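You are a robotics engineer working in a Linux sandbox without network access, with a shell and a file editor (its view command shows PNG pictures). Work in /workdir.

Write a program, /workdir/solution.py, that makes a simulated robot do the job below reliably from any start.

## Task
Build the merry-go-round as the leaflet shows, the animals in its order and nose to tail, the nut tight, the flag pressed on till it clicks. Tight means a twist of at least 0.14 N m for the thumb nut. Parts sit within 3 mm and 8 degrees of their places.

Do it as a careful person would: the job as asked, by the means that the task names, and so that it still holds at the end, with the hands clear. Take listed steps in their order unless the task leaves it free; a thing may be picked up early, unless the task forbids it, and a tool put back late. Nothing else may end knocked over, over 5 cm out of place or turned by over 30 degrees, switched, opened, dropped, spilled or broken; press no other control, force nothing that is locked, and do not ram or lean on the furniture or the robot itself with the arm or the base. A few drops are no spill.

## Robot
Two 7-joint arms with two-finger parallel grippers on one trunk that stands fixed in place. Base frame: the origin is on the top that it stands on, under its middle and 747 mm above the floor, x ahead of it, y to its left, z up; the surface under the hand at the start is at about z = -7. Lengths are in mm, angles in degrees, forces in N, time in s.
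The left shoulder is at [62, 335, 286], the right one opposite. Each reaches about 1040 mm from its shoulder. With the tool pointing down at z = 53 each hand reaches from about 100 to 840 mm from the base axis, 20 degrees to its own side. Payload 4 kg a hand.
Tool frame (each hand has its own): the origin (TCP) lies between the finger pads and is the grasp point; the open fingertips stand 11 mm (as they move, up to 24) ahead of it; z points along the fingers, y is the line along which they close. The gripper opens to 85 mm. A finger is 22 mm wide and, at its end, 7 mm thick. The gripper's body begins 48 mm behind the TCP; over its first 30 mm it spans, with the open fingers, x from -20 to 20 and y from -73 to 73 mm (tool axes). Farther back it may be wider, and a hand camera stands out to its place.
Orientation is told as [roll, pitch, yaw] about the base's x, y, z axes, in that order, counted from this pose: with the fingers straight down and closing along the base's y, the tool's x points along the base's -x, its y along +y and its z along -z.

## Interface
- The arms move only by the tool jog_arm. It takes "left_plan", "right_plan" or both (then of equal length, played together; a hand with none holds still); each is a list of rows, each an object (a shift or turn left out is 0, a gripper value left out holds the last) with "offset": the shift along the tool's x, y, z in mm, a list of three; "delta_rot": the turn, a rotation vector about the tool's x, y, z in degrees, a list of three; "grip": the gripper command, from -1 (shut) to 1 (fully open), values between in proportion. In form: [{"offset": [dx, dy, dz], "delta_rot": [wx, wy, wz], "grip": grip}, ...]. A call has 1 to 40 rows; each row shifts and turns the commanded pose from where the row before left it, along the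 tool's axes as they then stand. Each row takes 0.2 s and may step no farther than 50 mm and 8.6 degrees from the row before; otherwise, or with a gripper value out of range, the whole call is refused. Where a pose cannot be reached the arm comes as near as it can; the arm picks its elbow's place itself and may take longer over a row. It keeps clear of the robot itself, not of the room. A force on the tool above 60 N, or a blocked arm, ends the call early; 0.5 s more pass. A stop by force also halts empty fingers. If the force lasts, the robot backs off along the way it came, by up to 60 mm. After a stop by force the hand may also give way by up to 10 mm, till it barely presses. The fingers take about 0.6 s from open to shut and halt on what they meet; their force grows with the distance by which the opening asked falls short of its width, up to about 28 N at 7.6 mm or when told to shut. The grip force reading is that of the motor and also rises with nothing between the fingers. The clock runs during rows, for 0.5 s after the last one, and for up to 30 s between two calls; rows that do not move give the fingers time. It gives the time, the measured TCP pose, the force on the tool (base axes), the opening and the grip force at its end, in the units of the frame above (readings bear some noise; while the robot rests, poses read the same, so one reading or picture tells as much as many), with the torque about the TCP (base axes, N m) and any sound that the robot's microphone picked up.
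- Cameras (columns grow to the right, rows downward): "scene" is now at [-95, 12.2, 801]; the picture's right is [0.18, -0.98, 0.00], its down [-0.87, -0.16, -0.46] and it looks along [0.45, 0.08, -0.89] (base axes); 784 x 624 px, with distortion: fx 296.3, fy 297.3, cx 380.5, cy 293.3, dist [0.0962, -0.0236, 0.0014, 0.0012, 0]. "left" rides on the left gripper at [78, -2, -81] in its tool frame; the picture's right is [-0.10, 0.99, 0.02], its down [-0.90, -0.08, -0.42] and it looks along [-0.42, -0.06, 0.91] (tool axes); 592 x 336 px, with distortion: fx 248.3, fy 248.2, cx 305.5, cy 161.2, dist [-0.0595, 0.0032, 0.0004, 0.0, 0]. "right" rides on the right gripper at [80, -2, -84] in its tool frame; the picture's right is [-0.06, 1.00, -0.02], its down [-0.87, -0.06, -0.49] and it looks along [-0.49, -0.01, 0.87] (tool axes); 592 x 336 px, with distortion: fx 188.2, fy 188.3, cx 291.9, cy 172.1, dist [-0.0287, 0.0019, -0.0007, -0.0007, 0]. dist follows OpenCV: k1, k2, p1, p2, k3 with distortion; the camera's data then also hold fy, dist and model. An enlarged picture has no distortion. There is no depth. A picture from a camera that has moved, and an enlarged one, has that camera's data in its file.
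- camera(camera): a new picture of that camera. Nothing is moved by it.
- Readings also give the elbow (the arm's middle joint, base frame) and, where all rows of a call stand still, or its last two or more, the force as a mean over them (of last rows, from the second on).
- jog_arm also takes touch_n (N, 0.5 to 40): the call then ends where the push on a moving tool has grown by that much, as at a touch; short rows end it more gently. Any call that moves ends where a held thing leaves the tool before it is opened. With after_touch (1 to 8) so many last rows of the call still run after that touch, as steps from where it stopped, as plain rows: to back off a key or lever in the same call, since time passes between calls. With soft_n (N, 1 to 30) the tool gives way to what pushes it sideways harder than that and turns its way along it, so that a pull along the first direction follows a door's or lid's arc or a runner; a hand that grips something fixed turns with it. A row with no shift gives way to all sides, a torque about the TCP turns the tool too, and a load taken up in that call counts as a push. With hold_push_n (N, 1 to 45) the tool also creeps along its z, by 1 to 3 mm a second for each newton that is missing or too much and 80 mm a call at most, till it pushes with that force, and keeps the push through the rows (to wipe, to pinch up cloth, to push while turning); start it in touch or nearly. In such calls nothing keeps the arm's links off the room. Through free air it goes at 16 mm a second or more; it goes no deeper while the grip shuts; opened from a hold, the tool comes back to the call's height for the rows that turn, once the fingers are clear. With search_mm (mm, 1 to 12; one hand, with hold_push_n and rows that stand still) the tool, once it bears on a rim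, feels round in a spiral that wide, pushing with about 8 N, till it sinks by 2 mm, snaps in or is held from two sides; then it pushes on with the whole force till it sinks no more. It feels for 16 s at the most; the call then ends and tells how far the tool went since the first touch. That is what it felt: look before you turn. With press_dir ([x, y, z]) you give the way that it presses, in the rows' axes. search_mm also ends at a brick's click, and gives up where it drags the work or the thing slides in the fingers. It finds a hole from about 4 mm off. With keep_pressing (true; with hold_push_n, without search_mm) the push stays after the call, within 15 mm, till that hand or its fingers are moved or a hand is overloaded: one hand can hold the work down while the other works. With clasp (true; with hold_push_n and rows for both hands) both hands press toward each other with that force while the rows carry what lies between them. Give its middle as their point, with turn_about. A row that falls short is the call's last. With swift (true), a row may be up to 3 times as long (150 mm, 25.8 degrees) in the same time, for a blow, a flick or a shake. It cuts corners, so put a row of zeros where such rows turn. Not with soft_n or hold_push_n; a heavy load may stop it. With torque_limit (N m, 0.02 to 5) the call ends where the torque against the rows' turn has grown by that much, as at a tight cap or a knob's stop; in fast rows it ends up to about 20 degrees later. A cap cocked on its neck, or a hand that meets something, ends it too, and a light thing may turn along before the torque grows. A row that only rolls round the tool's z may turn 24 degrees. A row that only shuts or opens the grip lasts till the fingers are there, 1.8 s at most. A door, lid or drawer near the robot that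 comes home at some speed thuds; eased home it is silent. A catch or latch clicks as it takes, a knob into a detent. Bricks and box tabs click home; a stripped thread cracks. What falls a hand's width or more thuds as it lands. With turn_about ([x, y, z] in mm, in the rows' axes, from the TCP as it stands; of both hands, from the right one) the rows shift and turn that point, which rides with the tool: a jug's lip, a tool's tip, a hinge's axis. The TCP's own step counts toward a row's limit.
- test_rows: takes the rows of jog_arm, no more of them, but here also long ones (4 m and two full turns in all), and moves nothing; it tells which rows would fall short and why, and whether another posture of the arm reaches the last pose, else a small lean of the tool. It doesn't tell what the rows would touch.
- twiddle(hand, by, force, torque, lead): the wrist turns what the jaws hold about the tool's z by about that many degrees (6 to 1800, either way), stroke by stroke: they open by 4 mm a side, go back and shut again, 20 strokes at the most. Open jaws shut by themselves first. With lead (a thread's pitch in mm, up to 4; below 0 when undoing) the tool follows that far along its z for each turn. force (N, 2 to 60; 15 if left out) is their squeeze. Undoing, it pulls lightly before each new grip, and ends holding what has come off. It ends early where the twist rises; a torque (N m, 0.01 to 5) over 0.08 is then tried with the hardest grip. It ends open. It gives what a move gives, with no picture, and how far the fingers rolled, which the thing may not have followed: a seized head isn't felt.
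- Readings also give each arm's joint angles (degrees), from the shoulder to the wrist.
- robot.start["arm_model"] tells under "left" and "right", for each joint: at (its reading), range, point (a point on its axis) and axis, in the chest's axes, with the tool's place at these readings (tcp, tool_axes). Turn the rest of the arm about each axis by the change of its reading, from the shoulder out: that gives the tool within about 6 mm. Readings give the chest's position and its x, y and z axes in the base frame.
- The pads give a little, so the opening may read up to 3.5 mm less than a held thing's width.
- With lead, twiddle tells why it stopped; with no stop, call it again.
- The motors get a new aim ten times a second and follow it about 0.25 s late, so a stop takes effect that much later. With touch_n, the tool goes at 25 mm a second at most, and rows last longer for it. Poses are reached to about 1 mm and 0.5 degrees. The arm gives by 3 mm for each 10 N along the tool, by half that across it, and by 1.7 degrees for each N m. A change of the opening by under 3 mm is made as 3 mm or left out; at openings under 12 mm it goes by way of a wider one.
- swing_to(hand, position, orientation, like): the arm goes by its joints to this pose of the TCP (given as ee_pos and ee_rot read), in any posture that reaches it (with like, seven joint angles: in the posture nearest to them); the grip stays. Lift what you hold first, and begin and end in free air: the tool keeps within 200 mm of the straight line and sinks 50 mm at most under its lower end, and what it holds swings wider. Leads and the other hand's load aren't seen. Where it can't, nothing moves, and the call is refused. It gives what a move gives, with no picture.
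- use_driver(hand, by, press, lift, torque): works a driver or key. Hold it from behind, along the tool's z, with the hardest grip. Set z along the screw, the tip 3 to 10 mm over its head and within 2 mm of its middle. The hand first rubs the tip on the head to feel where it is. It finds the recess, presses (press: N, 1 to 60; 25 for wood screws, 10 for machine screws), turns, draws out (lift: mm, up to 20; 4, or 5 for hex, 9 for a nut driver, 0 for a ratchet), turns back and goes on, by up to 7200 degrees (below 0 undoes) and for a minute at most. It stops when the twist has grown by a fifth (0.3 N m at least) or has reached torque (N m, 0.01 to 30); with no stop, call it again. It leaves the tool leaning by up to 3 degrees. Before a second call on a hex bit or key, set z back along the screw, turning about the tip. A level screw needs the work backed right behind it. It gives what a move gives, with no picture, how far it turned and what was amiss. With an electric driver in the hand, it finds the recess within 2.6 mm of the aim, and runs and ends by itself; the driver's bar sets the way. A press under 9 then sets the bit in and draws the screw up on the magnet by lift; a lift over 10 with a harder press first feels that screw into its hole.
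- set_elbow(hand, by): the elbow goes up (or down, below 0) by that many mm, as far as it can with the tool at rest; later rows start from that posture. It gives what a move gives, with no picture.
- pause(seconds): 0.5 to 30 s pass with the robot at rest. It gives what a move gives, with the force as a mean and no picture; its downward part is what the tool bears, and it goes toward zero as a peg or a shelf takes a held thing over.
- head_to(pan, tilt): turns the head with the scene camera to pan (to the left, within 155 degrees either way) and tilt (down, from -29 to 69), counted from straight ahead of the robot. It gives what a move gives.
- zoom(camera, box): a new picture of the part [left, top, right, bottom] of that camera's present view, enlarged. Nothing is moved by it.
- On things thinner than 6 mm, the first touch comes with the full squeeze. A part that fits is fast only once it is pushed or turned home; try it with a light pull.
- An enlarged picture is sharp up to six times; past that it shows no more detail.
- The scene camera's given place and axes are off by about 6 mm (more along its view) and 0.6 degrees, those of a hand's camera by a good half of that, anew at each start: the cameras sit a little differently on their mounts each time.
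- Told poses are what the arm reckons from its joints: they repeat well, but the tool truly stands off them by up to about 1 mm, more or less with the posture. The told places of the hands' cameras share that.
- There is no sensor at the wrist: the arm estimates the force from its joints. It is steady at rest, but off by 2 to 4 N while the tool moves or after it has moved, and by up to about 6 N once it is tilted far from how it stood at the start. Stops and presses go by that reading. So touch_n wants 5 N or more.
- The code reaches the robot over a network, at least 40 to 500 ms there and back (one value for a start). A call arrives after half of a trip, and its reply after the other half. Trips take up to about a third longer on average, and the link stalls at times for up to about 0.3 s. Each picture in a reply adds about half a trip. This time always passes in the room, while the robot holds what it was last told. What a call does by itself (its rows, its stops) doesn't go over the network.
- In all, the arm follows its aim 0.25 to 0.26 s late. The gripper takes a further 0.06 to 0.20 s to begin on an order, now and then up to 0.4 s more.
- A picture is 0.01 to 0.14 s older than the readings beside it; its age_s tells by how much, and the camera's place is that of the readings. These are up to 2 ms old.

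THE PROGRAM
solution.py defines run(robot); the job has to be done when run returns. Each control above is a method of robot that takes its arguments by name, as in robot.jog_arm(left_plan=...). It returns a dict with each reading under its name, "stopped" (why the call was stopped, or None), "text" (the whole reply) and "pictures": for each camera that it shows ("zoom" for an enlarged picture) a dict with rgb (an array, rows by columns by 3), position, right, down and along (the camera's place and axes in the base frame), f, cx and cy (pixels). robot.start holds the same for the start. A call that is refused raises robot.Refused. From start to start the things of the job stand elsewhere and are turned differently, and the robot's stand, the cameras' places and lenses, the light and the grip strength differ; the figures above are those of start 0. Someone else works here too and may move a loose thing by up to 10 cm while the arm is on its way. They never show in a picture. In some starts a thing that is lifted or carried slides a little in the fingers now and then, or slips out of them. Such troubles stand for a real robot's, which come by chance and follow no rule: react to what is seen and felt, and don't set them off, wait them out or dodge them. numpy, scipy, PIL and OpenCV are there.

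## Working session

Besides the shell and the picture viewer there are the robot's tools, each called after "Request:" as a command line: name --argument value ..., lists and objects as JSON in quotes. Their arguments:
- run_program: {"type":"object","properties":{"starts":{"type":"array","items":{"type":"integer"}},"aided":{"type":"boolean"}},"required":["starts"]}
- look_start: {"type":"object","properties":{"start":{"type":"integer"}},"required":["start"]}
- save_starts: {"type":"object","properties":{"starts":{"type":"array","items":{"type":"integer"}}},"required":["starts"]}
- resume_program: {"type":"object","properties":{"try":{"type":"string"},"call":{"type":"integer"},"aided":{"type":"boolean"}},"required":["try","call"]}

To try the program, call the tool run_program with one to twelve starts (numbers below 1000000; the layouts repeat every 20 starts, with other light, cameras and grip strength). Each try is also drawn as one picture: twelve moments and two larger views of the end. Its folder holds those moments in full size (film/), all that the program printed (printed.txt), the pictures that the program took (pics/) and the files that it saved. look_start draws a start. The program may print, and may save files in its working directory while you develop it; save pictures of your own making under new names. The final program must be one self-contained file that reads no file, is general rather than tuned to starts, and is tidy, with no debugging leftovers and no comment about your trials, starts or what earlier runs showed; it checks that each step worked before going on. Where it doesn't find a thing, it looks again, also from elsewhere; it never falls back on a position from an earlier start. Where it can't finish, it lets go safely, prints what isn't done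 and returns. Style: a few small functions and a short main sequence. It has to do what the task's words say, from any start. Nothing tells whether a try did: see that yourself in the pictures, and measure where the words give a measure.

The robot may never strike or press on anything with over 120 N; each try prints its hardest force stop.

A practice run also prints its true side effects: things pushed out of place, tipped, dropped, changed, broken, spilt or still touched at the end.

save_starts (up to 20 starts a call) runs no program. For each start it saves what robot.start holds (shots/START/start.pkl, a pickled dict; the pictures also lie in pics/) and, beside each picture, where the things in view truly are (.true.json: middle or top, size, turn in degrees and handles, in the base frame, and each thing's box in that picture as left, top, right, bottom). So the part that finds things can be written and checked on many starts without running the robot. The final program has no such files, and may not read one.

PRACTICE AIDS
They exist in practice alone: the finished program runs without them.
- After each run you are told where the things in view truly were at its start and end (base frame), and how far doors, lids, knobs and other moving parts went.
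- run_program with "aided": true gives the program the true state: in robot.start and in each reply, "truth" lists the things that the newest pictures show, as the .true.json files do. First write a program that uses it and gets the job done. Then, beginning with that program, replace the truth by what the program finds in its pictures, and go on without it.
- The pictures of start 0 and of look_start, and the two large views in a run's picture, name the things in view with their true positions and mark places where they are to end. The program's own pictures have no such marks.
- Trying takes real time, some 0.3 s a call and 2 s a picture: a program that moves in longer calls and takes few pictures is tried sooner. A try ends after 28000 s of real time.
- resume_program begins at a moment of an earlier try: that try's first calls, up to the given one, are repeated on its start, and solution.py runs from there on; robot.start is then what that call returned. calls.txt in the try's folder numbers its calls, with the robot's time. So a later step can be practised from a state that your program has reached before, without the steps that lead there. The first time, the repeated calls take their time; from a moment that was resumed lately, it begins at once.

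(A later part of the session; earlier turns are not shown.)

```bash
cd /workdir && ls && wc -l src/*.py && cat src/a_pose.py src/b_shapes.py
```

```text
__pycache__
cal.pkl
cal0.py
cal1.py
dev.py
ed.py
ex
keep.pkl
lg.sh
mk.sh
mont.py
old
pics
runs
sh.py
shots
solution.py
src
start0
t1.py
t10.py
t11.py
t12.py
t13.py
t14.py
t2.py
t3.py
t4.py
t5.py
t6.py
t7.py
t8.py
t9.py
tr.py
v
x4.npy
  103 src/a_pose.py
  214 src/b_shapes.py
  138 src/c_vision.py
   90 src/e_room.py
  176 src/f_hand.py
  155 src/g_find.py
  220 src/h_build.py
   88 src/m_main.py
 1184 total
"""Builds the merry-go-round from its leaflet.

Every thing has a small solid model. Colour tells where to look for it, its edges in enlarged
pictures give its pose, and the same model keeps the hands clear of it.
Poses are 4 x 4 matrices; lengths are in mm, angles in degrees.
"""
from copy import copy
from functools import lru_cache
from itertools import product
from operator import itemgetter

import cv2
import numpy as np
from numpy.linalg import inv, norm
from scipy.optimize import least_squares, linear_sum_assignment
from scipy.spatial.transform import Rotation


class Trouble(Exception):
    """A step did not work out."""


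# ---------------------------------------------------------------- poses and arm kinematics

def shift(x=0.0, y=0.0, z=0.0):
    pose = np.eye(4)
    pose[:3, 3] = x, y, z
    return pose


def turn(axes, degrees):
    pose = np.eye(4)
    pose[:3, :3] = Rotation.from_euler(axes, degrees, degrees=True).as_matrix()
    return pose


def from_vector(six):
    """The pose for a shift and a rotation vector."""
    pose = shift(*six[:3])
    pose[:3, :3] = cv2.Rodrigues(np.radians(six[3:6]))[0]
    return pose


def to_vector(pose):
    return np.r_[pose[:3, 3], Rotation.from_matrix(pose[:3, :3]).as_rotvec(degrees=True)]


def apply(pose, points):
    return np.asarray(points) @ pose[:3, :3].T + pose[:3, 3]


def unit(vectors):
    return vectors / (norm(vectors, axis=-1, keepdims=True) + 1e-9)


def bearing(vector):
    return np.degrees(np.arctan2(vector[1], vector[0]))


def tilt(pose):
    return np.degrees(np.arccos(np.clip(pose[2, 2], -1, 1)))


def level(pose):
    return shift(*pose[:3, 3]) @ turn('z', bearing(pose[:, 0]))


def scaled(pose, scale):
    return shift(*pose[:3, 3] * (scale - 1)) @ pose


def tool_at(point, yaw, lean):
    """A tool pose with the fingers down, leaning towards its camera (or away, below 0)."""
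    return shift(*point) @ turn('yz', [180 - lean, yaw])


UPPER_ARM, FOREARM, WRIST = 420.8, 314.3, 309.5


def forward(shoulder, q):
    """The tool pose for six joint angles, with the elbow straight above the arm."""
    return (shift(*shoulder) @ turn('ZY', q[:2]) @ shift(z=UPPER_ARM) @ turn('y', q[2])
            @ shift(z=FOREARM) @ turn('ZYZ', q[3:]) @ shift(z=WRIST) @ turn('z', 180))


def posture(shoulder, pose):
    """The six joint angles that give a tool pose."""
    wrist = apply(pose, [0, 0, -WRIST]) - shoulder
    span = np.clip(norm(wrist), 150, 730)
    bend = np.arccos((span ** 2 - UPPER_ARM ** 2 - FOREARM ** 2) / (2 * UPPER_ARM * FOREARM))
    pitch = np.degrees(np.arccos(unit(wrist)[2]) - np.arcsin(FOREARM * np.sin(bend) / span))
    pan, bend = bearing(wrist), np.degrees(bend)
    rest = turn('ZY', [pan, pitch + bend]).T[:3, :3] @ pose[:3, :3] * [-1, -1, 1]
    return np.array([pan, pitch, bend, bearing(rest[:, 2]), tilt(rest), bearing(rest[2] * [-1, 1, 1])])


def cheapest(options, surcharge):
    """The item of (cost, item) pairs that costs least with its surcharge; None if all cost infinitely much."""
    best = np.inf, None
    for cost, item in sorted(options, key=itemgetter(0)):
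        if cost < best[0] - 0.3:
            best = min(best, (cost + surcharge(item), item), key=itemgetter(0))
    return best[1]

# ---------------------------------------------------------------- models of the things

def pairs(*numbers):
    """Points of a plane, as complex numbers."""
    return np.reshape(numbers, (-1, 2)) @ [1, 1j]


def oval(x, z, long, short, angle=0):
    rim = np.exp(2j * np.pi * np.arange(14) / 14)
    return x + 1j * z + (long * rim.real + 1j * short * rim.imag) * np.exp(1j * np.radians(angle))


def rectangle(left, right, bottom, top):
    return pairs(left, bottom, right, bottom, right, top, left, top)


def upright(point, y=0.0):
    return np.array([point.real, y, point.imag])


def dots(outline, spacing):
    """Points along a closed outline, each with the direction of its side."""
    for start, side in zip(outline, np.roll(outline, -1) - outline):
        count = int(np.ceil(abs(side) / spacing))
        for k in range(count):
            yield start + side * (k + 0.5) / count, side / abs(side)


class Solid:
    """An anticlockwise outline in the x-z plane, spun round z or drawn out along y.

    Its edges are rows of point, direction and the normals of the two faces that meet there.
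    Paint is a list of outlines on the flat faces; on a spun solid, a corner without a bend is paint.
    """

    def __init__(self, outline, thickness=None, paint=(), pose=np.eye(4)):
        self.outline, self.thickness, self.to_local = outline, thickness, inv(pose)
        self.sides = np.roll(outline, -1) - outline
        normals = -1j * self.sides / abs(self.sides)
        corners = [[upright(v) for v in row] for row in zip(outline, np.roll(normals, 1), normals)]
        spacing = max(2, np.ptp(outline.real) / 25, np.ptp(outline.imag) / 25)
        rows = self.drawn_edges(corners, spacing, paint) if thickness else self.spun_edges(corners, spacing)
        self.edges = np.array(list(rows)) @ pose[:3, :3].T
        self.edges[:, 0] += pose[:3, 3]

    def spun_edges(self, corners, spacing):
        across = np.array([0, 1.0, 0])
        rings = [([point, across, a, b], int(np.clip(3 * point[0], 12, 72))) for point, a, b in corners if point[0]]
        for point, way in dots(self.outline, spacing):
            normal, bend = upright(-1j * way), across * way.imag * np.tan(np.pi / 48)
            if way.imag > 0.5:
                rings.append(([upright(point), upright(way), normal - bend, normal + bend], 48))
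        for edge, count in rings:
            yield from np.array(edge) @ Rotation.from_euler('z', np.c_[:count] * 2 * np.pi / count).as_matrix()

    def drawn_edges(self, corners, spacing, paint):
        across, half = np.array([0, 1.0, 0]), self.thickness / 2
        for (point, a, b), y in product(corners, (-0.6, 0, 0.6)):
            yield point + across * y * half, across, a, b
        for face, line in product((-1, 1), (self.outline, *paint)):
            for point, way in dots(line, spacing):
                other = upright(-1j * way) if line is self.outline else across * face
                yield upright(point, half * face), upright(way), across * face, other

    def distance(self, points):
        """How far points lie outside the solid (below 0 inside)."""
        x, y, z = apply(self.to_local, points).T
        offset = ((x if self.thickness else np.hypot(x, y)) + 1j * z)[:, None] - self.outline
        gap = abs(offset - np.clip((offset / self.sides).real, 0, 1) * self.sides).min(1)
        gap[np.angle(np.roll(offset, -1, 1) * offset.conj()).sum(1) > np.pi] *= -1
        if not self.thickness:
            return gap
        beside = abs(y) - self.thickness / 2
        return np.where((gap > 0) & (beside > 0), np.hypot(gap, beside), np.maximum(gap, beside))


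def ring(radius, height, bore, stripes=()):
    return [Solid(np.r_[bore, radius + 1j * np.r_[0, stripes, height], bore + 1j * height])]


def animal(saddle, eye, *body):
    foot = pairs(-4, 4, -12, 4, -12, 0, -7, 0, -7, -9, 7, -9, 7, 0, 12, 0, 12, 4, 4, 4)
    return [Solid(np.r_[foot, pairs(*body)], 10, [oval(*saddle), oval(*eye, 1.5, 1.5)[::2]])]


def block(length, width, height, top):
    outline = rectangle(-length / 2, length / 2, -width / 2, width / 2)
    return Solid(outline, height, pose=top @ shift(z=-height / 2) @ turn('x', -90))


SHEET = shift(z=9) @ turn('xz', [-31, -90])  # the leaflet leans back
DECK_SLOTS = [turn('z', 90 * k) @ shift(50, 0, 10) @ turn('z', 90) for k in range(4)]
RACK_SLOTS = [shift(40, y, 14) for y in (-105, -35, 35, 105)]
SHAPES = {
    'base': [Solid(pairs(0, 0, 77.6, 0, 77.6, 15.2, 77.2, 16, 76.2, 16.8, 68, 20, 4, 20, 4, 140, 3, 142,
                         3, 158.5, 1.5, 161, 0, 161))],
    'collar': ring(13, 10, 4.5),
    'deck': [Solid(pairs(4.4, 0, 71.9, 0, 71.9, 10, 15, 10, 15, 28, 4.4, 28))]
            + [block(15, 11, 9, slot) for slot in DECK_SLOTS],
    'column': ring(11, 44, 4.5, [6, 9, 20, 23, 34, 37]),
    'roof': [Solid(np.r_[4.4, 75, np.interp([75, 72, 66, 48, 45, 28, 24, 15], [15, 75], [15 + 20j, 75 + 4j]),
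                         15 + 32j, 4.4 + 32j])],
    'nut': ring(14, 13, 4.3),
    'flag': [Solid(pairs(3, 0, 9, 0, 9, 15, 1.8, 18.5, 1.8, 46, 0, 46, 0, 13, 3, 13)),
             Solid(pairs(1, 30, 21, 38, 1, 46), 2)],
    'horse': animal((-3, 30.4, 6, 4), (17, 43.3), 4, 20.3, 9.2, 22, 17.8, 11.1, 21.6, 12.8, 13.2, 25.6,
                    17.5, 38.7, 24, 36, 25.5, 39.9, 16.6, 48.2, 14.8, 48.2, 13, 52, 12, 47.5, 6.4, 34.4,
                    -3, 35.6, -10, 34.6, -15, 31.7, -24.6, 28.7, -23.6, 22.6, -17.2, 26.6, -16.8, 24.6,
                    -21.5, 12.5, -18, 10.7, -10, 21.3, -4, 20.2),
    'elephant': animal((-6.1, 34.6, 7.9, 7), (16.9, 38.4), 4, 20, 5, 20, 5.8, 10, 12.8, 10, 12.9, 26.8,
                       18.6, 28.2, 22, 16.8, 25.7, 17.6, 22.8, 36, 21.6, 41, 17.8, 45.4, 13, 47, 8.5, 45.6,
                       4.3, 42.2, -3.5, 44, -11, 42.7, -16, 40, -19.6, 35.8, -20.8, 31, -19.6, 26.3,
                       -17.8, 23.6, -16.8, 10.2, -9.9, 10.2, -9, 19, -4, 18),
    'parrot': animal((0, 28.3, 8.9, 4.5, 35), (15, 44.3), 4, 21, 7.5, 23.3, 11.5, 26.6, 14.2, 30.8,
                     15.2, 35.6, 19, 38.5, 23.7, 37.9, 23.7, 43.7, 19.3, 46.3, 17, 49.2, 13, 50.3, 9, 49.1,
                     6, 45.6, 5.5, 40.4, 0, 39.3, -5, 36.3, -9.3, 30, -11.3, 24.1, -25.4, 15, -23.7, 10.2,
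                     -9, 18.3, -4, 19),
    'fish': animal((2, 30.2, 6.9, 4.1, -15), (17, 33.2), 4, 20.6, 12, 21.5, 18.3, 23.8, 22.4, 27.4,
                   23.9, 31.5, 22.4, 35.8, 18.3, 39.3, 12, 41.6, 8, 42.2, -2.9, 49.4, -3.9, 41, -8.4, 39.3,
                   -13.4, 34.4, -24.7, 43.4, -22, 32, -24.7, 20.3, -13.4, 29, -12.4, 27.4, -8.4, 24, -4, 22.3),
    'rack': [block(150, 280, 14, shift(z=14))],
    'leaflet': [Solid(rectangle(-210, 210, 0, 297), 2, [rectangle(-200, 200, 10, 266), oval(121, 48, 32, 32)], SHEET)],
}
ANIMALS = ('elephant', 'parrot', 'fish', 'horse')
RINGS = ('collar', 'column', 'nut')

# The patch of colour that gives a thing away: its hue (None for white), its radius and its place.
PATCHES = {
    'base': (223, 70, (0, 0, 18)), 'collar': (46, 12, (0, 0, 7)), 'deck': (46, 65, (0, 0, 10)),
    'column': (130, 12, (0, 0, 33)), 'roof': (358, 65, (0, 0, 12)), 'nut': (268, 13, (0, 0, 8)),
    'flag': (332, 10, (0, 0, 9)), 'horse': (None, 12, (0, 0, 30)), 'elephant': (226, 13, (0, 0, 30)),
    'parrot': (128, 13, (0, 0, 30)), 'fish': (22, 13, (0, 0, 30)), 'rack': (36, 80, (0, 0, 14)),
    'leaflet': (355, 35, apply(SHEET, (121, 0, 48))),
}


class Thing:
    """A model at its size, with the pose where it was last seen (None if that is not known)."""

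    def __init__(self, name, scale=1.0, pose=None, solids=None):
        self.name, self.scale, self.pose = name, scale, pose
        self.solids = solids or SHAPES[name]
        self.edges = np.concatenate([solid.edges for solid in self.solids])
        self.box = np.array([self.edges[:, 0].min(0), self.edges[:, 0].max(0)])
        self.cloud = self.edges[::len(self.edges) // 400 + 1, 0]
        if name in ('base', 'deck'):  # their striped rims show edges that the models do not have
            self.edges = self.edges[self.edges[:, 0, 2] > 9]
        bend = (unit(self.edges[:, 2]) * unit(self.edges[:, 3])).sum(1)
        self.marked = (bend < 0.8) | (bend > 0.9999)

    def at(self, pose, growth=1):
        other = copy(self)
        other.pose, other.scale = pose, self.scale * growth
        return other

    @property
    def middle(self):
        return apply(self.pose, self.box.mean(0) * self.scale)

    @property
    def size(self):
        return np.ptp(self.box, axis=0) * self.scale

    @property
    def points(self):
        return apply(self.pose, self.cloud * self.scale)

    def alike(self):
        """All the poses in which it takes up the same room."""
        if self.name in (*ANIMALS, 'rack', 'leaflet'):
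            return [self.pose]
        if self.name == 'deck':
            return [self.pose @ turn('z', yaw) for yaw in range(0, 360, 90)]
        ends = [self.pose]
        if self.name in RINGS:
            ends.append(self.pose @ shift(z=self.size[2]) @ turn('x', 180))
        return [shift(*end[:3, 3]) @ turn('ZYZ', [bearing(end[:, 2]), tilt(end), spin])
                for end, spin in product(ends, range(0, 360, 20)) if tilt(end) < 135]

    def resting_ways(self):
        """The poses in which it may stand or lie on a level top."""
        ways, yaws = [np.eye(4)], {'deck': range(0, 90, 8), 'rack': range(-40, 41, 4), 'leaflet': range(-32, 33, 4)}
        if self.name == 'flag':
            lying = (96, 76), (96, 128), (96, 180), (96, -128), (96, -76), (73, 80), (73, -80)
            ways = [shift(z=10 * self.scale) @ turn('YZ', angles) for angles in lying]
        elif self.name in ANIMALS:
            ways += [shift(z=self.size[1] / 2) @ turn('x', side) for side in (-90, 90)]
        elif self.name in RINGS:
            ways = [shift(z=self.size[0] / 2) @ turn('y', 90)]
        elif self.name not in yaws:
            return ways
        return [np.eye(4)] + [turn('z', yaw) @ way for yaw in yaws.get(self.name, range(0, 360, 12)) for way in ways]

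    def distance(self, points, far):
        """How far points lie outside it; infinite for those that are clearly farther than far."""
        local = apply(inv(self.pose), points) / self.scale
        near = ((local > self.box[0] - far) & (local < self.box[1] + far)).all(-1)
        gap = np.full(near.shape, np.inf)
        if near.any():
            gap[near] = np.min([solid.distance(local[near]) for solid in self.solids], axis=0) * self.scale
        return gap

    def visible_edges(self, eye, others=()):
        """Points and directions of the edges that show from a place, in the model's own frame."""
        sight = unit(apply(inv(self.pose), eye) / self.scale - self.edges[:, 0])
        facing = (self.edges[:, 2:] * sight[:, None]).sum(2) > 0
        shown = np.where(self.marked, facing.any(1), facing[:, 0] != facing[:, 1])
        edges, sight = self.edges[shown], sight[shown]
        steps = 1 + np.arange(14)[:, None] ** 1.7
        rays = apply(self.pose, (edges[:, :1] + sight[:, None] * steps) * self.scale)
        free = np.all([thing.distance(rays, 0).min(1) > -0.1 for thing in (self, *others)], axis=0)
        return edges[free, 0], edges[free, 1]
```

```bash
cd /workdir && cat src/c_vision.py src/e_room.py
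```

```text
# ---------------------------------------------------------------- seeing

def sample(image, pixels):
    pixels = np.float32(pixels)
    return cv2.remap(image, pixels[..., 0], pixels[..., 1], cv2.INTER_LINEAR)


class Picture:
    """An enlarged, undistorted picture from a hand's camera; blinds ride with the tool and block its view."""

    def __init__(self, hand, data, tool, blinds):
        self.hand, self.tool = hand, tool
        self.focal, self.centre = data['f'], np.array([data['cx'], data['cy']])
        self.rgb = np.float32(data['rgb'] / hand.grey)
        self.fields = {}
        self.clear = np.ones(self.rgb.shape[:2], np.float32)
        for blind in blinds:
            cv2.fillConvexPoly(self.clear, cv2.convexHull(np.int32(self.project(apply(tool, blind)))), 0)

    @property
    def eye(self):
        return (self.tool @ self.hand.mount)[:3, 3]

    def project(self, points):
        local = apply(inv(self.tool @ self.hand.mount), points)
        return local[..., :2] / np.maximum(local[..., 2:], 1) * self.focal + self.centre

    def sharpness(self, thing):
        """Pixels for each mm at a thing."""
        return self.focal / norm(thing.middle - self.eye)

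    def edge_strength(self, pixels, normals, blur, saturate):
        """How well the picture shows edges with these normals at these pixels."""
        blur = max(1, round(blur))
        if blur not in self.fields:
            smooth = cv2.GaussianBlur(3 * self.rgb - 2 * self.rgb.mean(2, keepdims=True), (0, 0), blur)
            slope = (np.gradient(smooth, axis=1) + 1j * np.gradient(smooth, axis=0)) * blur
            field = (slope ** 2).sum(2) * self.clear
            self.fields[blur] = np.float32(np.dstack([field.real, field.imag]))
        field = sample(self.fields[blur], pixels) @ [1, 1j]
        along = (field * (normals @ [1, -1j]) ** 2).real
        return along / (abs(field) + 0.025 ** 2) if saturate else along / np.sqrt(abs(field) + 1e-9)

    def outline(self, thing, others=()):
        """The edge points of a thing that this picture should show, their pixels and normals."""
        points, ways = thing.visible_edges(self.eye, others)
        pixels = self.project(apply(thing.pose, points * thing.scale))
        ahead = self.project(apply(thing.pose, (points + 0.1 * ways) * thing.scale)) - pixels
        shown = sample(self.clear, pixels[None])[0] > 0.9 if len(pixels) else []
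        return points[shown], pixels[shown], unit(ahead[shown, ::-1] * [1, -1])

    def match(self, thing, reach, others=()):
        """Pairs the edge points of a thing with the best edges within reach (mm) of them."""
        points, pixels, normals = self.outline(thing, others)
        if len(points) < 10:
            return []
        reach = max(2.5, reach * self.sharpness(thing))
        steps = np.linspace(-reach, reach, 21)
        strength = self.edge_strength(pixels + normals * steps[:, None, None], normals, reach / 6, False)
        before, here, after = strength[:-2], strength[1:-1], strength[2:]
        peaks = here * (here > before) * (here >= after)
        best = (peaks * np.exp(-(steps[1:-1, None] / reach) ** 2)).argmax(0), np.arange(len(points))
        offset = steps[best[0] + 1] + reach / 20 * ((after - before) / (2 * here - before - after + 1e-9))[best]
        found = peaks[best] > 0.012
        return [(self, points[found], (pixels + normals * offset[:, None])[found], normals[found] * 5 / reach)]

    def score(self, thing, others=()):
        """From 0 to 1: how much of a thing's outline shows where it is thought to be."""
        points, pixels, normals = self.outline(thing, others)
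        if len(points) < max(30, len(thing.visible_edges(self.eye)[0]) / 4):
            return 0
        steps = np.linspace(-1, 1, 3)[:, None, None] * max(1, 0.2 * self.sharpness(thing))
        return self.edge_strength(pixels + normals * steps, normals, 1, True).max(0).mean()

    def tint(self, thing):
        """The share of a thing's place in the picture that has its colour."""
        mask = np.zeros(self.clear.shape, np.uint8)
        cv2.fillConvexPoly(mask, cv2.convexHull(np.int32(self.outline(thing)[1])), 1)
        return likeness(self.rgb, thing.name)[mask > 0].mean()

    def slide(self, thing, reach, step):
        """Slides a thing over the table to where its outline suits best; gives that score and thing."""
        points, _, normals = self.outline(thing)
        if len(points) < 30:
            return 0, thing
        every = len(points) // 100 + 1
        moves = np.mgrid[-reach:reach + 0.1:step, -reach:reach + 0.1:step, :1].reshape(3, -1).T
        pixels = self.project(apply(thing.pose, points[::every] * thing.scale) + moves[:, None])
        scores = self.edge_strength(pixels, normals[::every], 0.4 * step * self.sharpness(thing), True).mean(1)
        return scores.max(), thing.at(shift(*moves[scores.argmax()]) @ thing.pose)


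def likeness(rgb, name, leeway=18):
    """From 0 to 1 for each pixel: how like the colour of a thing it is."""
    hue, saturation, value = np.moveaxis(cv2.cvtColor(rgb, cv2.COLOR_RGB2HSV), 2, 0)
    if PATCHES[name][0] is None:
        return np.clip(rgb.min(2) - 0.4, 0, 1)
    pale = {'rack': 0.05, 'collar': 0.35, 'deck': 0.35, 'fish': 0.4}.get(name, 0.15)
    off = abs((hue - PATCHES[name][0] + 180) % 360 - 180) / (leeway if 10 < PATCHES[name][0] < 60 else 32)
    return np.clip(2 - 2 * off, 0, 1) * np.clip((saturation - pale) / 0.25, 0, 1) * (value > 0.15)


def solve(change, spread, matches):
    """The thing change(values) that lies best on matched edges; spread is how large the values may be."""
    def misfit(values):
        thing, errors = change(values * spread), []
        for picture, points, pixels, normals in matches:
            errors.extend(((picture.project(apply(thing.pose, points * thing.scale)) - pixels) * normals).sum(1))
        return np.r_[np.sign(errors) * np.sqrt(np.log1p(np.square(errors))) / 2, values]
    return change(least_squares(misfit, np.zeros(len(spread)), max_nfev=2 * len(spread)).x * spread)


def fit(thing, pictures, spread, reach, others=(), axes=np.eye(4)):
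    """Moves a thing onto its edges, by about spread along and round some axes; gives its score and the thing."""
    pivot = shift(*(thing.middle - axes[:3, 3])) @ axes
    rest = inv(pivot) @ thing.pose
    for within in np.geomspace(reach, 0.6, 5):
        matches = [match for picture in pictures for match in picture.match(thing, within, others)]
        thing = solve(lambda six: thing.at(pivot @ from_vector(six) @ rest), spread, matches)
    return np.mean([picture.score(thing, others) for picture in pictures]), thing


SEEN = 0.65  # the score from which a thing counts as seen


def recognise(picture, guesses, reach, others):
    """Scores and things, best first, for those guesses at a thing that the picture bears out."""
    step = max(1.7, guesses[0].size.max() / 45)
    rough = sorted((picture.slide(guess, reach, step) for guess in guesses), key=itemgetter(0))
    fine = [fit(thing, [picture], (5, 5, 5, 3, 3, 5), 1.5 * step, others) for score, thing in rough[-6:] if score > 0.25]
    return sorted((pair for pair in fine if pair[0] > SEEN), key=itemgetter(0), reverse=True)


def crossing(eyes, points):
    """Where the lines of sight from eyes through points come nearest to each other."""
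    across = [np.eye(3) - np.outer(way, way) for way in unit(np.subtract(points, eyes))]
    return np.linalg.lstsq(sum(across), sum(a @ point for a, point in zip(across, points)), rcond=None)[0]


# ---------------------------------------------------------------- the room

HEIGHTS = {'base': 0, 'collar': 20, 'deck': 30, 'column': 58, 'roof': 102, 'nut': 134, 'flag': 149}
ROD_TIP = 161


class Room:
    """What is known about the table and the things on it."""

    def __init__(self):
        self.things = {name: Thing(name) for name in SHAPES}
        self.known, self.built, self.order = set(), ['base'], list(ANIMALS)
        self.table, self.sides, self.growths = -5.0, (-460, 460), (0.93, 1, 1.07)
        arm = [Solid(rectangle(0, 50, -20, 400)), block(112, 112, 30, shift(z=10))]
        mast = [Solid(rectangle(0, 60, -20, 900)), block(145, 110, 80, shift(12, 0, 170))]
        self.fixtures = [Thing('arm', 1, shift(60, y), arm) for y in (-330, 330)] + [Thing('mast', 1, shift(), mast)]

    def __getitem__(self, name):
        return self.things[name]

    @property
    def anchor(self):
        """The topmost of the large discs on the rod: it shows where the merry-go-round stands."""
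        return self[[name for name in self.built if name in ('base', 'deck', 'roof')][-1]]

    def others(self, *names):
        return [self[name] for name in SHAPES if name in self.known and name not in names] + self.fixtures

    def put(self, thing):
        self.things[thing.name] = thing
        self.known.add(thing.name)

    def note(self, thing):
        """Takes over a new sighting. The deck's slots keep their numbers, and what is built moves as one."""
        before = self[thing.name]
        if thing.name == 'deck' and before.pose is not None:
            thing = thing.at(max(thing.alike(), key=lambda pose: pose[:, 0] @ before.pose[:, 0]))
        if before is self.anchor and before.pose is not None:
            for name in self.built:
                self.put(self[name].at(level(thing.pose) @ inv(level(before.pose)) @ self[name].pose))
        self.put(thing)

    def measure(self, base):
        """Takes the table's height and extent and the size of the kit from the base."""
        self.table, self.growths = base.pose[2, 3], (1,)
        self.sides = min(-460, base.pose[1, 3] - 620), max(460, base.pose[1, 3] + 560)
        self.note(base)
        for name in SHAPES.keys() - {'leaflet'}:
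            self[name].scale = base.scale

    def seat(self, name):
        """The pose of a part in the finished merry-go-round."""
        scale = self['base'].scale
        if name in ANIMALS:
            return level(self['deck'].pose) @ scaled(DECK_SLOTS[self.order.index(name)], scale)
        return shift(*self.anchor.pose[:3, 3]) @ shift(z=(HEIGHTS[name] - HEIGHTS[self.anchor.name]) * scale)

    def ground(self, point, name):
        """The height of the top on which a thing would rest at a point."""
        plumb = np.r_[point[:2], self.table] + np.c_[50:-0.1:-0.2] * [0, 0, 1]
        inside = plumb[:, 2] < self.table + 0.1
        for top in self.others(name):
            if top.name in ('rack', 'base', 'deck', 'roof') and name not in ('rack', 'base', 'leaflet'):
                inside |= top.distance(plumb, 1) < 0.1
        return self[name].pose[2, 3] if name in self.built[1:] else plumb[inside.argmax(), 2]

    def spots(self, picture, name):
        """The likeliest places of a thing by its colour, leaving out what is known to be something else."""
        hue, radius, place = PATCHES[name]
        grid = np.mgrid[-40:640:2.0, -700:720:2.0, :1].transpose(3, 1, 2, 0)[0] + [0, 0, self.table + place[2]]
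        like = sample(likeness(picture.rgb, name) * picture.clear, picture.project(grid))
        patch = cv2.GaussianBlur(like, (0, 0), radius / 4) - cv2.GaussianBlur(like, (0, 0), radius * 0.8)
        peaks = (patch == cv2.dilate(patch, np.ones((radius, radius)))) & (patch > 0.05)
        last = self['rack' if name in ANIMALS and self[name].pose is None else name]
        away = 0 if last.pose is None else np.minimum(last.distance(grid[peaks], 200), 200)
        spots = grid[peaks][np.argsort(-patch[peaks] / (away + 100))]
        rays = spots[:, None] + unit(picture.eye - spots)[:, None] * np.c_[-30:400:5]
        mimics = [other for other in self.others(name, 'rack') if other.name not in PATCHES or other.name == 'leaflet'
                  or other.name != 'horse' and np.cos(np.radians(PATCHES[other.name][0] - (hue or 0))) > 0.85]
        return spots[np.all([other.distance(rays, 5).min(1, initial=9) > 3 for other in mimics], axis=0)]

    def guesses(self, picture, name, spot):
        """A thing in each pose in which it might show its colour at a spot."""
        sight, ground = picture.eye - spot, self.ground(spot, name)
        for way, growth in product(self[name].resting_ways(), self.growths if name == 'base' else [1]):
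            patch = apply(way, np.multiply(PATCHES[name][2], self[name].scale))
            place = spot + sight * (ground + patch[2] - spot[2]) / sight[2]
            yield self[name].at(shift(*(place - patch)) @ way, growth)
```

```bash
cd /workdir && cat src/f_hand.py src/g_find.py
```

```text
# ---------------------------------------------------------------- the hands

def fingertip(opening):
    """How far the fingertips stand ahead of the tool's origin."""
    return np.interp(opening, [0, 30, 50, 70, 85], [24.5, 23.5, 21, 16.5, 11.5])


def spaced(start, end, spacing):
    return np.linspace(start, end, int(np.max(np.abs(np.subtract(end, start))) / spacing) + 2)


@lru_cache(None)
def gripper(opening):
    """Points that fill the gripper, piece by piece, from cross-sections (z, x from and to, y from and to)."""
    tip, half = fingertip(opening), opening / 2
    finger = [(tip, -11, 11, half, half + 7), (tip - 7, -11, 11, half, half + 13.5), (tip - 37, -11, 11, half, half + 14),
              (tip - 44, -19.5, 19.5, half + 4, 35 + opening * 0.4), (tip - 93, -19.5, 19.5, 8, 65 + opening / 11)]
    body = [(-48, -30, 30, 0, 20), (-78, -38, 38, 0, 38), (-84, -55, 40, 0, 30), (-125, -55, 45, 0, 38),
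            (-140, -46, 75, 0, 46), (-350, -46, 55, 0, 46)]
    camera = [(-80, 66, 98, 0, 16), (-112, 40, 98, 0, 16)]
    pieces = []
    for part, side in product((finger, body, camera), (-1, 1)):
        for near, far in zip(part, part[1:]):
            gap = 4 + (tip - near[0]) / 14
            pieces.append(np.array([(x, y * side, z) for z, *sides in spaced(near, far, gap)
                                    for x, y in product(spaced(*sides[:2], gap), spaced(*sides[2:], gap))]))
    return pieces


class Hand:
    """An arm with its gripper and camera. The pose of a held thing is kept in the tool's frame."""

    def __init__(self, robot, room, name):
        self.robot, self.room, self.name, self.side = robot, room, name, 1 if name == 'left' else -1
        self.shoulder = np.array([60, 330 * self.side, 286])
        self.limits = np.array([[-95 + 18 * self.side, -40, 20, -165, 12, -170], [95 + 18 * self.side, 110, 140, 165, 112, 170]])
        self.parking = tool_at((400, 370 * self.side, 350), 180, 0)
        self.held = self.partner = None
        self.clicked = False
        self.read(robot.start)
        self.lens = robot.camera(camera=name)['pictures'][name]
        camera = shift(*self.lens['position'])
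        camera[:3, :3] = np.c_[self.lens['right'], self.lens['down'], self.lens['along']]
        self.mount, self.grey = inv(self.pose) @ from_vector(to_vector(camera)), None

    def read(self, reply):
        place, angles = reply[self.name + '_ee_pos'], reply[self.name + '_ee_rot']
        self.pose = shift(*place) @ turn('xyz', angles) @ turn('y', 180)
        self.opening, self.joints = reply[self.name + '_gripper_width'], reply[self.name + '_joint angles']

    def call(self, control, **arguments):
        try:
            reply = control(**arguments)
        except self.robot.Refused as refusal:
            raise Trouble(f'the robot refused: {refusal}') from None
        self.read(reply)
        self.clicked |= any(sound in reply['text'].partition('heard')[2] for sound in ('snap', 'click'))
        if self.held and ('left the tool' in reply['text'] or self.opening < 4):
            name, self.held = self.held.name, None
            raise Trouble(f'the {name} slipped out of the fingers')
        return reply

    def jog(self, rows, **options):
        return self.call(self.robot.jog_arm, **{self.name + '_plan': rows}, **options)

    def open(self, opening):
        self.held = None
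        self.jog([{'grip': float(opening / 42.5 - 1)}])

    def follow(self, poses, step, **options):
        """Goes through poses in rows of at most step mm; gives the reply to the last call."""
        rows = []
        for start, end in zip([self.pose, *poses], poses):
            way = to_vector(inv(start) @ end)
            stops = [from_vector(way * share) for share in spaced(0, 1, 1 / max(norm(way[:3]) / step, norm(way[3:]) / 8, 0.5))]
            rows += [to_vector(inv(a) @ b).tolist() for a, b in zip(stops, stops[1:])]
        for first in range(0, len(rows), 40):
            reply = self.jog([{'offset': row[:3], 'delta_rot': row[3:]} for row in rows[first:first + 40]], **options)
            if reply['stopped']:
                break
        return reply

    def miss(self, pose):
        return norm(to_vector(inv(self.pose) @ pose))

    def move(self, pose, step=12, within=0.3):
        """Goes straight to a pose through free air."""
        for _ in range(3):
            if self.miss(pose) > within and self.follow([pose], step)['stopped']:
                raise Trouble(f'the {self.name} hand was stopped on its way')
        if self.miss(pose) > 3:
            raise Trouble(f'the {self.name} hand fell short of its aim')

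    def feel(self, pose, step):
        """Goes slowly towards a pose; tells whether it touched something."""
        return bool(self.follow([pose], step, touch_n=7)['stopped'])

    def swing(self, pose):
        """Goes to a pose by the joints, into the posture that the plans count on."""
        like = np.insert(posture(self.shoulder, pose) * [-self.side, 1, 1, self.side, 1, self.side], 2, 0)
        angles = Rotation.from_matrix((pose @ turn('y', 180))[:3, :3]).as_euler('xyz', degrees=True)
        self.call(self.robot.swing_to, hand=self.name, position=pose[:3, 3].tolist(), orientation=angles.tolist(),
                  like=like.tolist())

    def strain(self, poses, slack=0):
        """How near poses bring the joints to their ends; infinite if the arm cannot pass through them."""
        joints = np.array([posture(self.shoulder, pose) for pose in poses])
        spare = np.minimum(joints - self.limits[0], self.limits[1] - joints).min(0)
        if spare.min() < -slack or abs(np.diff(joints, axis=0)).max(initial=0) > 120:
            return np.inf
        return np.exp(-spare / 12).sum()

    def crowding(self, poses, opening, margin=0):
        """How near the hand comes to things at some poses; infinite if it would not clear them."""
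        points = np.concatenate(gripper(round(opening)))[::5 if margin else 1]
        need = margin + 0.8 + (fingertip(opening) - points[:, 2]) / 22
        if self.held:
            points, need = np.r_[points, self.held.points], np.r_[need, [margin + 0.8] * len(self.held.points)]
        points = np.array([apply(pose, points) for pose in poses])
        y, z = points[..., 1], points[..., 2]
        gaps = [z - self.room.table, y - self.room.sides[0] + margin, self.room.sides[1] - y + margin,
                np.maximum(self.side * y + 290, 320 - z)]  # the last is the parked arm
        tightness = np.array([(gap / need).min() for gap in gaps + [t.distance(points, 30) for t in self.room.others()]])
        return np.inf if tightness.min() < 1 else (tightness ** -2).sum()

    def ways(self, goal):
        """Paths to a goal, lowest first: each goes straight up, across by the joints and straight down."""
        def rises(pose, heights):
            for height in heights:
                above = shift(z=height) @ pose
                if self.strain([pose, above], 5) + self.crowding([above], self.opening, 10) < np.inf:
                    yield height, posture(self.shoulder, above)
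        heights = 0, 15, 30, 60, 100, 140, 180, 230, 290
        ends = product(rises(self.pose, heights), rises(goal, heights))
        for (_, start), (_, end) in sorted(ends, key=lambda pair: pair[0][0] + pair[1][0]):
            yield [forward(self.shoulder, joints) for joints in spaced(start, end, 2.2)]

    def travel(self, goal, within=2):
        """Goes to a pose by a way that is clear of all that is known, with the other hand out of the way."""
        if self.miss(goal) < 5:
            return self.move(goal, within=within)
        self.partner.travel(self.partner.parking)
        path = next((way for way in self.ways(goal) if self.crowding(way, self.opening, 9.5) < np.inf), None)
        if path is None:
            raise Trouble(f'the {self.name} hand has no clear way')
        self.move(path[0], within=2)
        if self.follow(path[3:-1:3] + path[-1:], 40)['stopped']:
            raise Trouble(f'the {self.name} hand was stopped on its way')
        if abs(np.sin(np.radians(self.joints[1])) * self.joints[2]) > 12:
            self.call(self.robot.set_elbow, hand=self.name, by=150)
        self.move(goal, within=within)

    def blinds(self, with_held=True):
        fingers = [piece for piece in gripper(round(self.opening)) if piece[:, 2].min() > -83]
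        return fingers + ([self.held.points] if self.held and with_held else [])

    def picture(self, point=None, radius=0, of_held=False):
        """A picture of the camera's whole view, or of what lies within a radius of a point."""
        size = np.array(self.lens['rgb'].shape[1::-1])
        middle = half = size / 2
        if point is not None:
            local = apply(inv(self.pose @ self.mount), point)
            ray = np.clip(local[:2] / max(local[2], 1), -2, 2)
            ray *= np.polyval([self.lens['dist'][1], self.lens['dist'][0], 1], ray @ ray)
            half = size * np.clip(radius * self.lens['f'] / max(local[2], 1) / size[1], 1 / 12, 1 / 2)
            middle = np.clip(ray * self.lens['f'] + [self.lens['cx'], self.lens['cy']], half, size - half)
        box = [round(edge) for edge in np.r_[middle - half, middle + half]]
        data = self.robot.zoom(camera=self.name, box=box)['pictures']['zoom']
        if self.grey is None:
            self.grey = np.median(data['rgb'][:200, 150:450], axis=(0, 1))
        return Picture(self, data, self.pose, self.blinds(not of_held))

    def portrait(self, thing, of_held=False):
        return self.picture(thing.middle, thing.size.max() / 2 + 18, of_held)


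# ---------------------------------------------------------------- finding things

def lookouts(hand, ahead):
    """Tool poses from which the camera looks over the table, or ahead at the leaflet."""
    if ahead:
        return [tool_at((380, y * hand.side, 390), 0, 35) for y in (10, 110)]
    places = (400, 370, 180, 0), (330, 330, 180, 10), (410, 120, 180, 0), (400, 220, 130, 10), (330, 300, 250, 0)
    return [tool_at((x, y * hand.side, 350), yaw * hand.side, lean) for x, y, yaw, lean in places]


def spot(hand, overview, name):
    """Enlarges the likeliest places of a thing in an overview, and notes it if one of them shows it."""
    room, found = hand.room, []
    for place in room.spots(overview, name)[:4]:
        guesses = list(room.guesses(overview, name, place))
        reach = max(14, PATCHES[name][1] * 0.8)
        picture = hand.picture(guesses[0].middle, room[name].size.max() / 2 + reach + 8)
        seen = recognise(picture, guesses, reach, room.others(name))
        found += [(score, thing) for score, thing in seen if name == 'leaflet' or picture.tint(thing) > 0.15]
        if any(score > 0.8 for score, _ in found):
            break
    if found:
        room.note(max(found, key=itemgetter(0))[1])


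def search(hand, *names):
    """Finds things anywhere on the table: from where the hands are, then from one lookout after another."""
    room, hands, ahead = hand.room, (hand, hand.partner), 'leaflet' in names
    room.known -= set(names)
    stations = [(each, each.pose) for each in hands if not ahead]
    for each, pose in stations + [(each, pose) for each in hands for pose in lookouts(each, ahead)]:
        each.travel(pose)
        overview = each.picture()
        for name in names:
            if name not in room.known:
                spot(each, overview, name)
        if room.known.issuperset(names):
            return
    raise Trouble('not found: ' + ', '.join(name for name in names if name not in room.known))


def go_to_see(hand, thing, options):
    """Goes to that one of some (cost, tool pose) options that suits best for a picture of a thing."""
    def surcharge(pose):
        cost = hand.strain([pose, shift(z=100) @ pose])
        if cost < np.inf:
            cost += hand.crowding([pose], hand.opening, 5 if hand.held else 25)
        if cost < np.inf:
            view = Picture(hand, hand.lens, pose, hand.blinds())
            cost += 4 - 4 * len(view.outline(thing, hand.room.others(thing.name))[0]) / len(thing.visible_edges(view.eye)[0])
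            if thing.name in ANIMALS:  # seen edge on, head and tail look much the same
                cost += 5 * max(0, 0.3 - abs(unit(view.eye - thing.middle) @ thing.pose[:3, 1]))
        return cost
    pose = cheapest(options, surcharge)
    if pose is None:
        raise Trouble(f'there is no view of the {thing.name}')
    hand.travel(pose)


def viewpoints(hand, thing, earlier, aside):
    """Costs and tool poses that aim the camera at a thing, or aside of it; cheap if unlike earlier pictures."""
    now = posture(hand.shoulder, hand.pose)
    for yaw, lean, farther in product(range(0, 360, 20), (-50, -27, 0, 15), (0, 60, 130)):
        tool = tool_at((0, 0, 0), yaw, lean)
        eye, sight = (tool @ hand.mount)[:3, 3], (tool @ hand.mount)[:3, :3] @ unit([aside, 0, 1])
        pose = shift(*(thing.middle - sight * (215 + thing.size.max() / 3 + farther) - eye)) @ tool
        alike = sum(max(0, 0.6 - norm(sight - unit(thing.middle - picture.eye))) for picture in earlier)
        yield 6 * alike + farther / 120 + 0.5 * (lean < 0) + abs(posture(hand.shoulder, pose) - now).max() / 200, pose


def look(hand, name, earlier, aside=0):
    """A picture of a thing from a new side, and its likeliest poses; if it is gone, it is found anew."""
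    room, earlier = hand.room, list(earlier)
    for _ in range(4):
        if name not in room.known:
            search(hand, name)
        thing = room[name]
        go_to_see(hand, thing, viewpoints(hand, thing, earlier, aside))
        picture = hand.portrait(thing)
        patch = apply(thing.pose, np.multiply(PATCHES[name][2], thing.scale))
        found = recognise(picture, [thing, *room.guesses(picture, name, patch)], 14, room.others(name))
        if found:
            room.note(found[0][1])
            return picture, [thing for _, thing in found]
        earlier.append(picture)
        room.known.discard(name)
    raise Trouble(f'the {name} cannot be made out')


def locate(hand, name):
    """Measures the pose of a thing from two sides."""
    room = hand.room
    views = [look(hand, name, [])]
    for _ in range(4):
        views.append(look(hand, name, [picture for picture, _ in views]))
        pictures, found = zip(*views[-2:])
        middle = crossing([picture.eye for picture in pictures], [things[0].middle for things in found])
        score, thing = max((fit(guess.at(shift(*(middle - guess.middle)) @ guess.pose), pictures, (3, 3, 3, 8, 8, 8), 2.5,
                                room.others(name)) for things in found for guess in things[:2]), key=itemgetter(0))
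        if min(picture.score(thing, room.others(name)) for picture in pictures) > SEEN - 0.05:
            return room.note(thing)
    raise Trouble(f'the views of the {name} do not agree')


def glance(hand, thing, spread):
    """Corrects the pose of a thing from where the hand is; tells whether it is still about there."""
    picture, others = hand.portrait(thing), hand.room.others(thing.name)
    score, seen = max((fit(guess, [picture], spread, 2, others) for guess in (thing, picture.slide(thing, 6, 1.5)[1])),
                      key=itemgetter(0))
    if score > SEEN - 0.1:
        hand.room.note(seen)
    return score > SEEN - 0.1


def calibrate(hand, size_spread):
    """Finds how the camera truly sits on the hand, from views of the base that have to agree."""
    room, told, matches = hand.room, hand.mount, []

    def change(values):
        hand.mount = told @ from_vector(values)
        return room['base'].at(shift(*values[6:9]) @ level(room['base'].pose), 1 + values[9])

    for count in range(24):
        before = room['base']
        picture, _ = look(hand, 'base', [match[0] for match in matches], 0.6 * (-1) ** count)
        if norm((room['base'].middle - before.middle)[:2]) > 20:
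            matches = []
        matches += picture.match(room['base'], 0.7)
        if len(matches) == 8:
            base = solve(change, (3, 3, 5, 0.35, 0.35, 0.35, 20, 20, 20, size_spread), matches)
            if min(match[0].score(base) for match in matches) > SEEN - 0.1:
                return room.measure(base)
            matches, hand.mount = matches[4:], told
    raise Trouble(f'the views of the {hand.name} camera do not agree')


ICONS = (110.5, 0, 257), (190.5, 0, 257), (-129.5, 0, 172), (-49.5, 0, 172)  # of the leaflet's four animal steps


def read_leaflet(hand):
    """The animals in the order in which the leaflet's steps show them."""
    for pose in lookouts(hand, True):
        hand.travel(pose)
        spot(hand, hand.picture(), 'leaflet')
        shares = []
        for icon in apply(hand.room['leaflet'].pose @ SHEET, ICONS):
            picture = hand.picture(icon, 30)
            pixels = picture.project(icon) + np.mgrid[-9:10, -9:10].T * picture.focal / norm(icon - picture.eye)
            shares.append([0 if name == 'horse' else likeness(sample(picture.rgb, pixels), name, 45).mean() for name in ANIMALS])
        steps, animals = linear_sum_assignment(shares, maximize=True)
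        if sorted(np.array(shares)[steps, animals])[1] > 0.05:
            return [ANIMALS[k] for k in animals]
    raise Trouble('the leaflet cannot be read')
```

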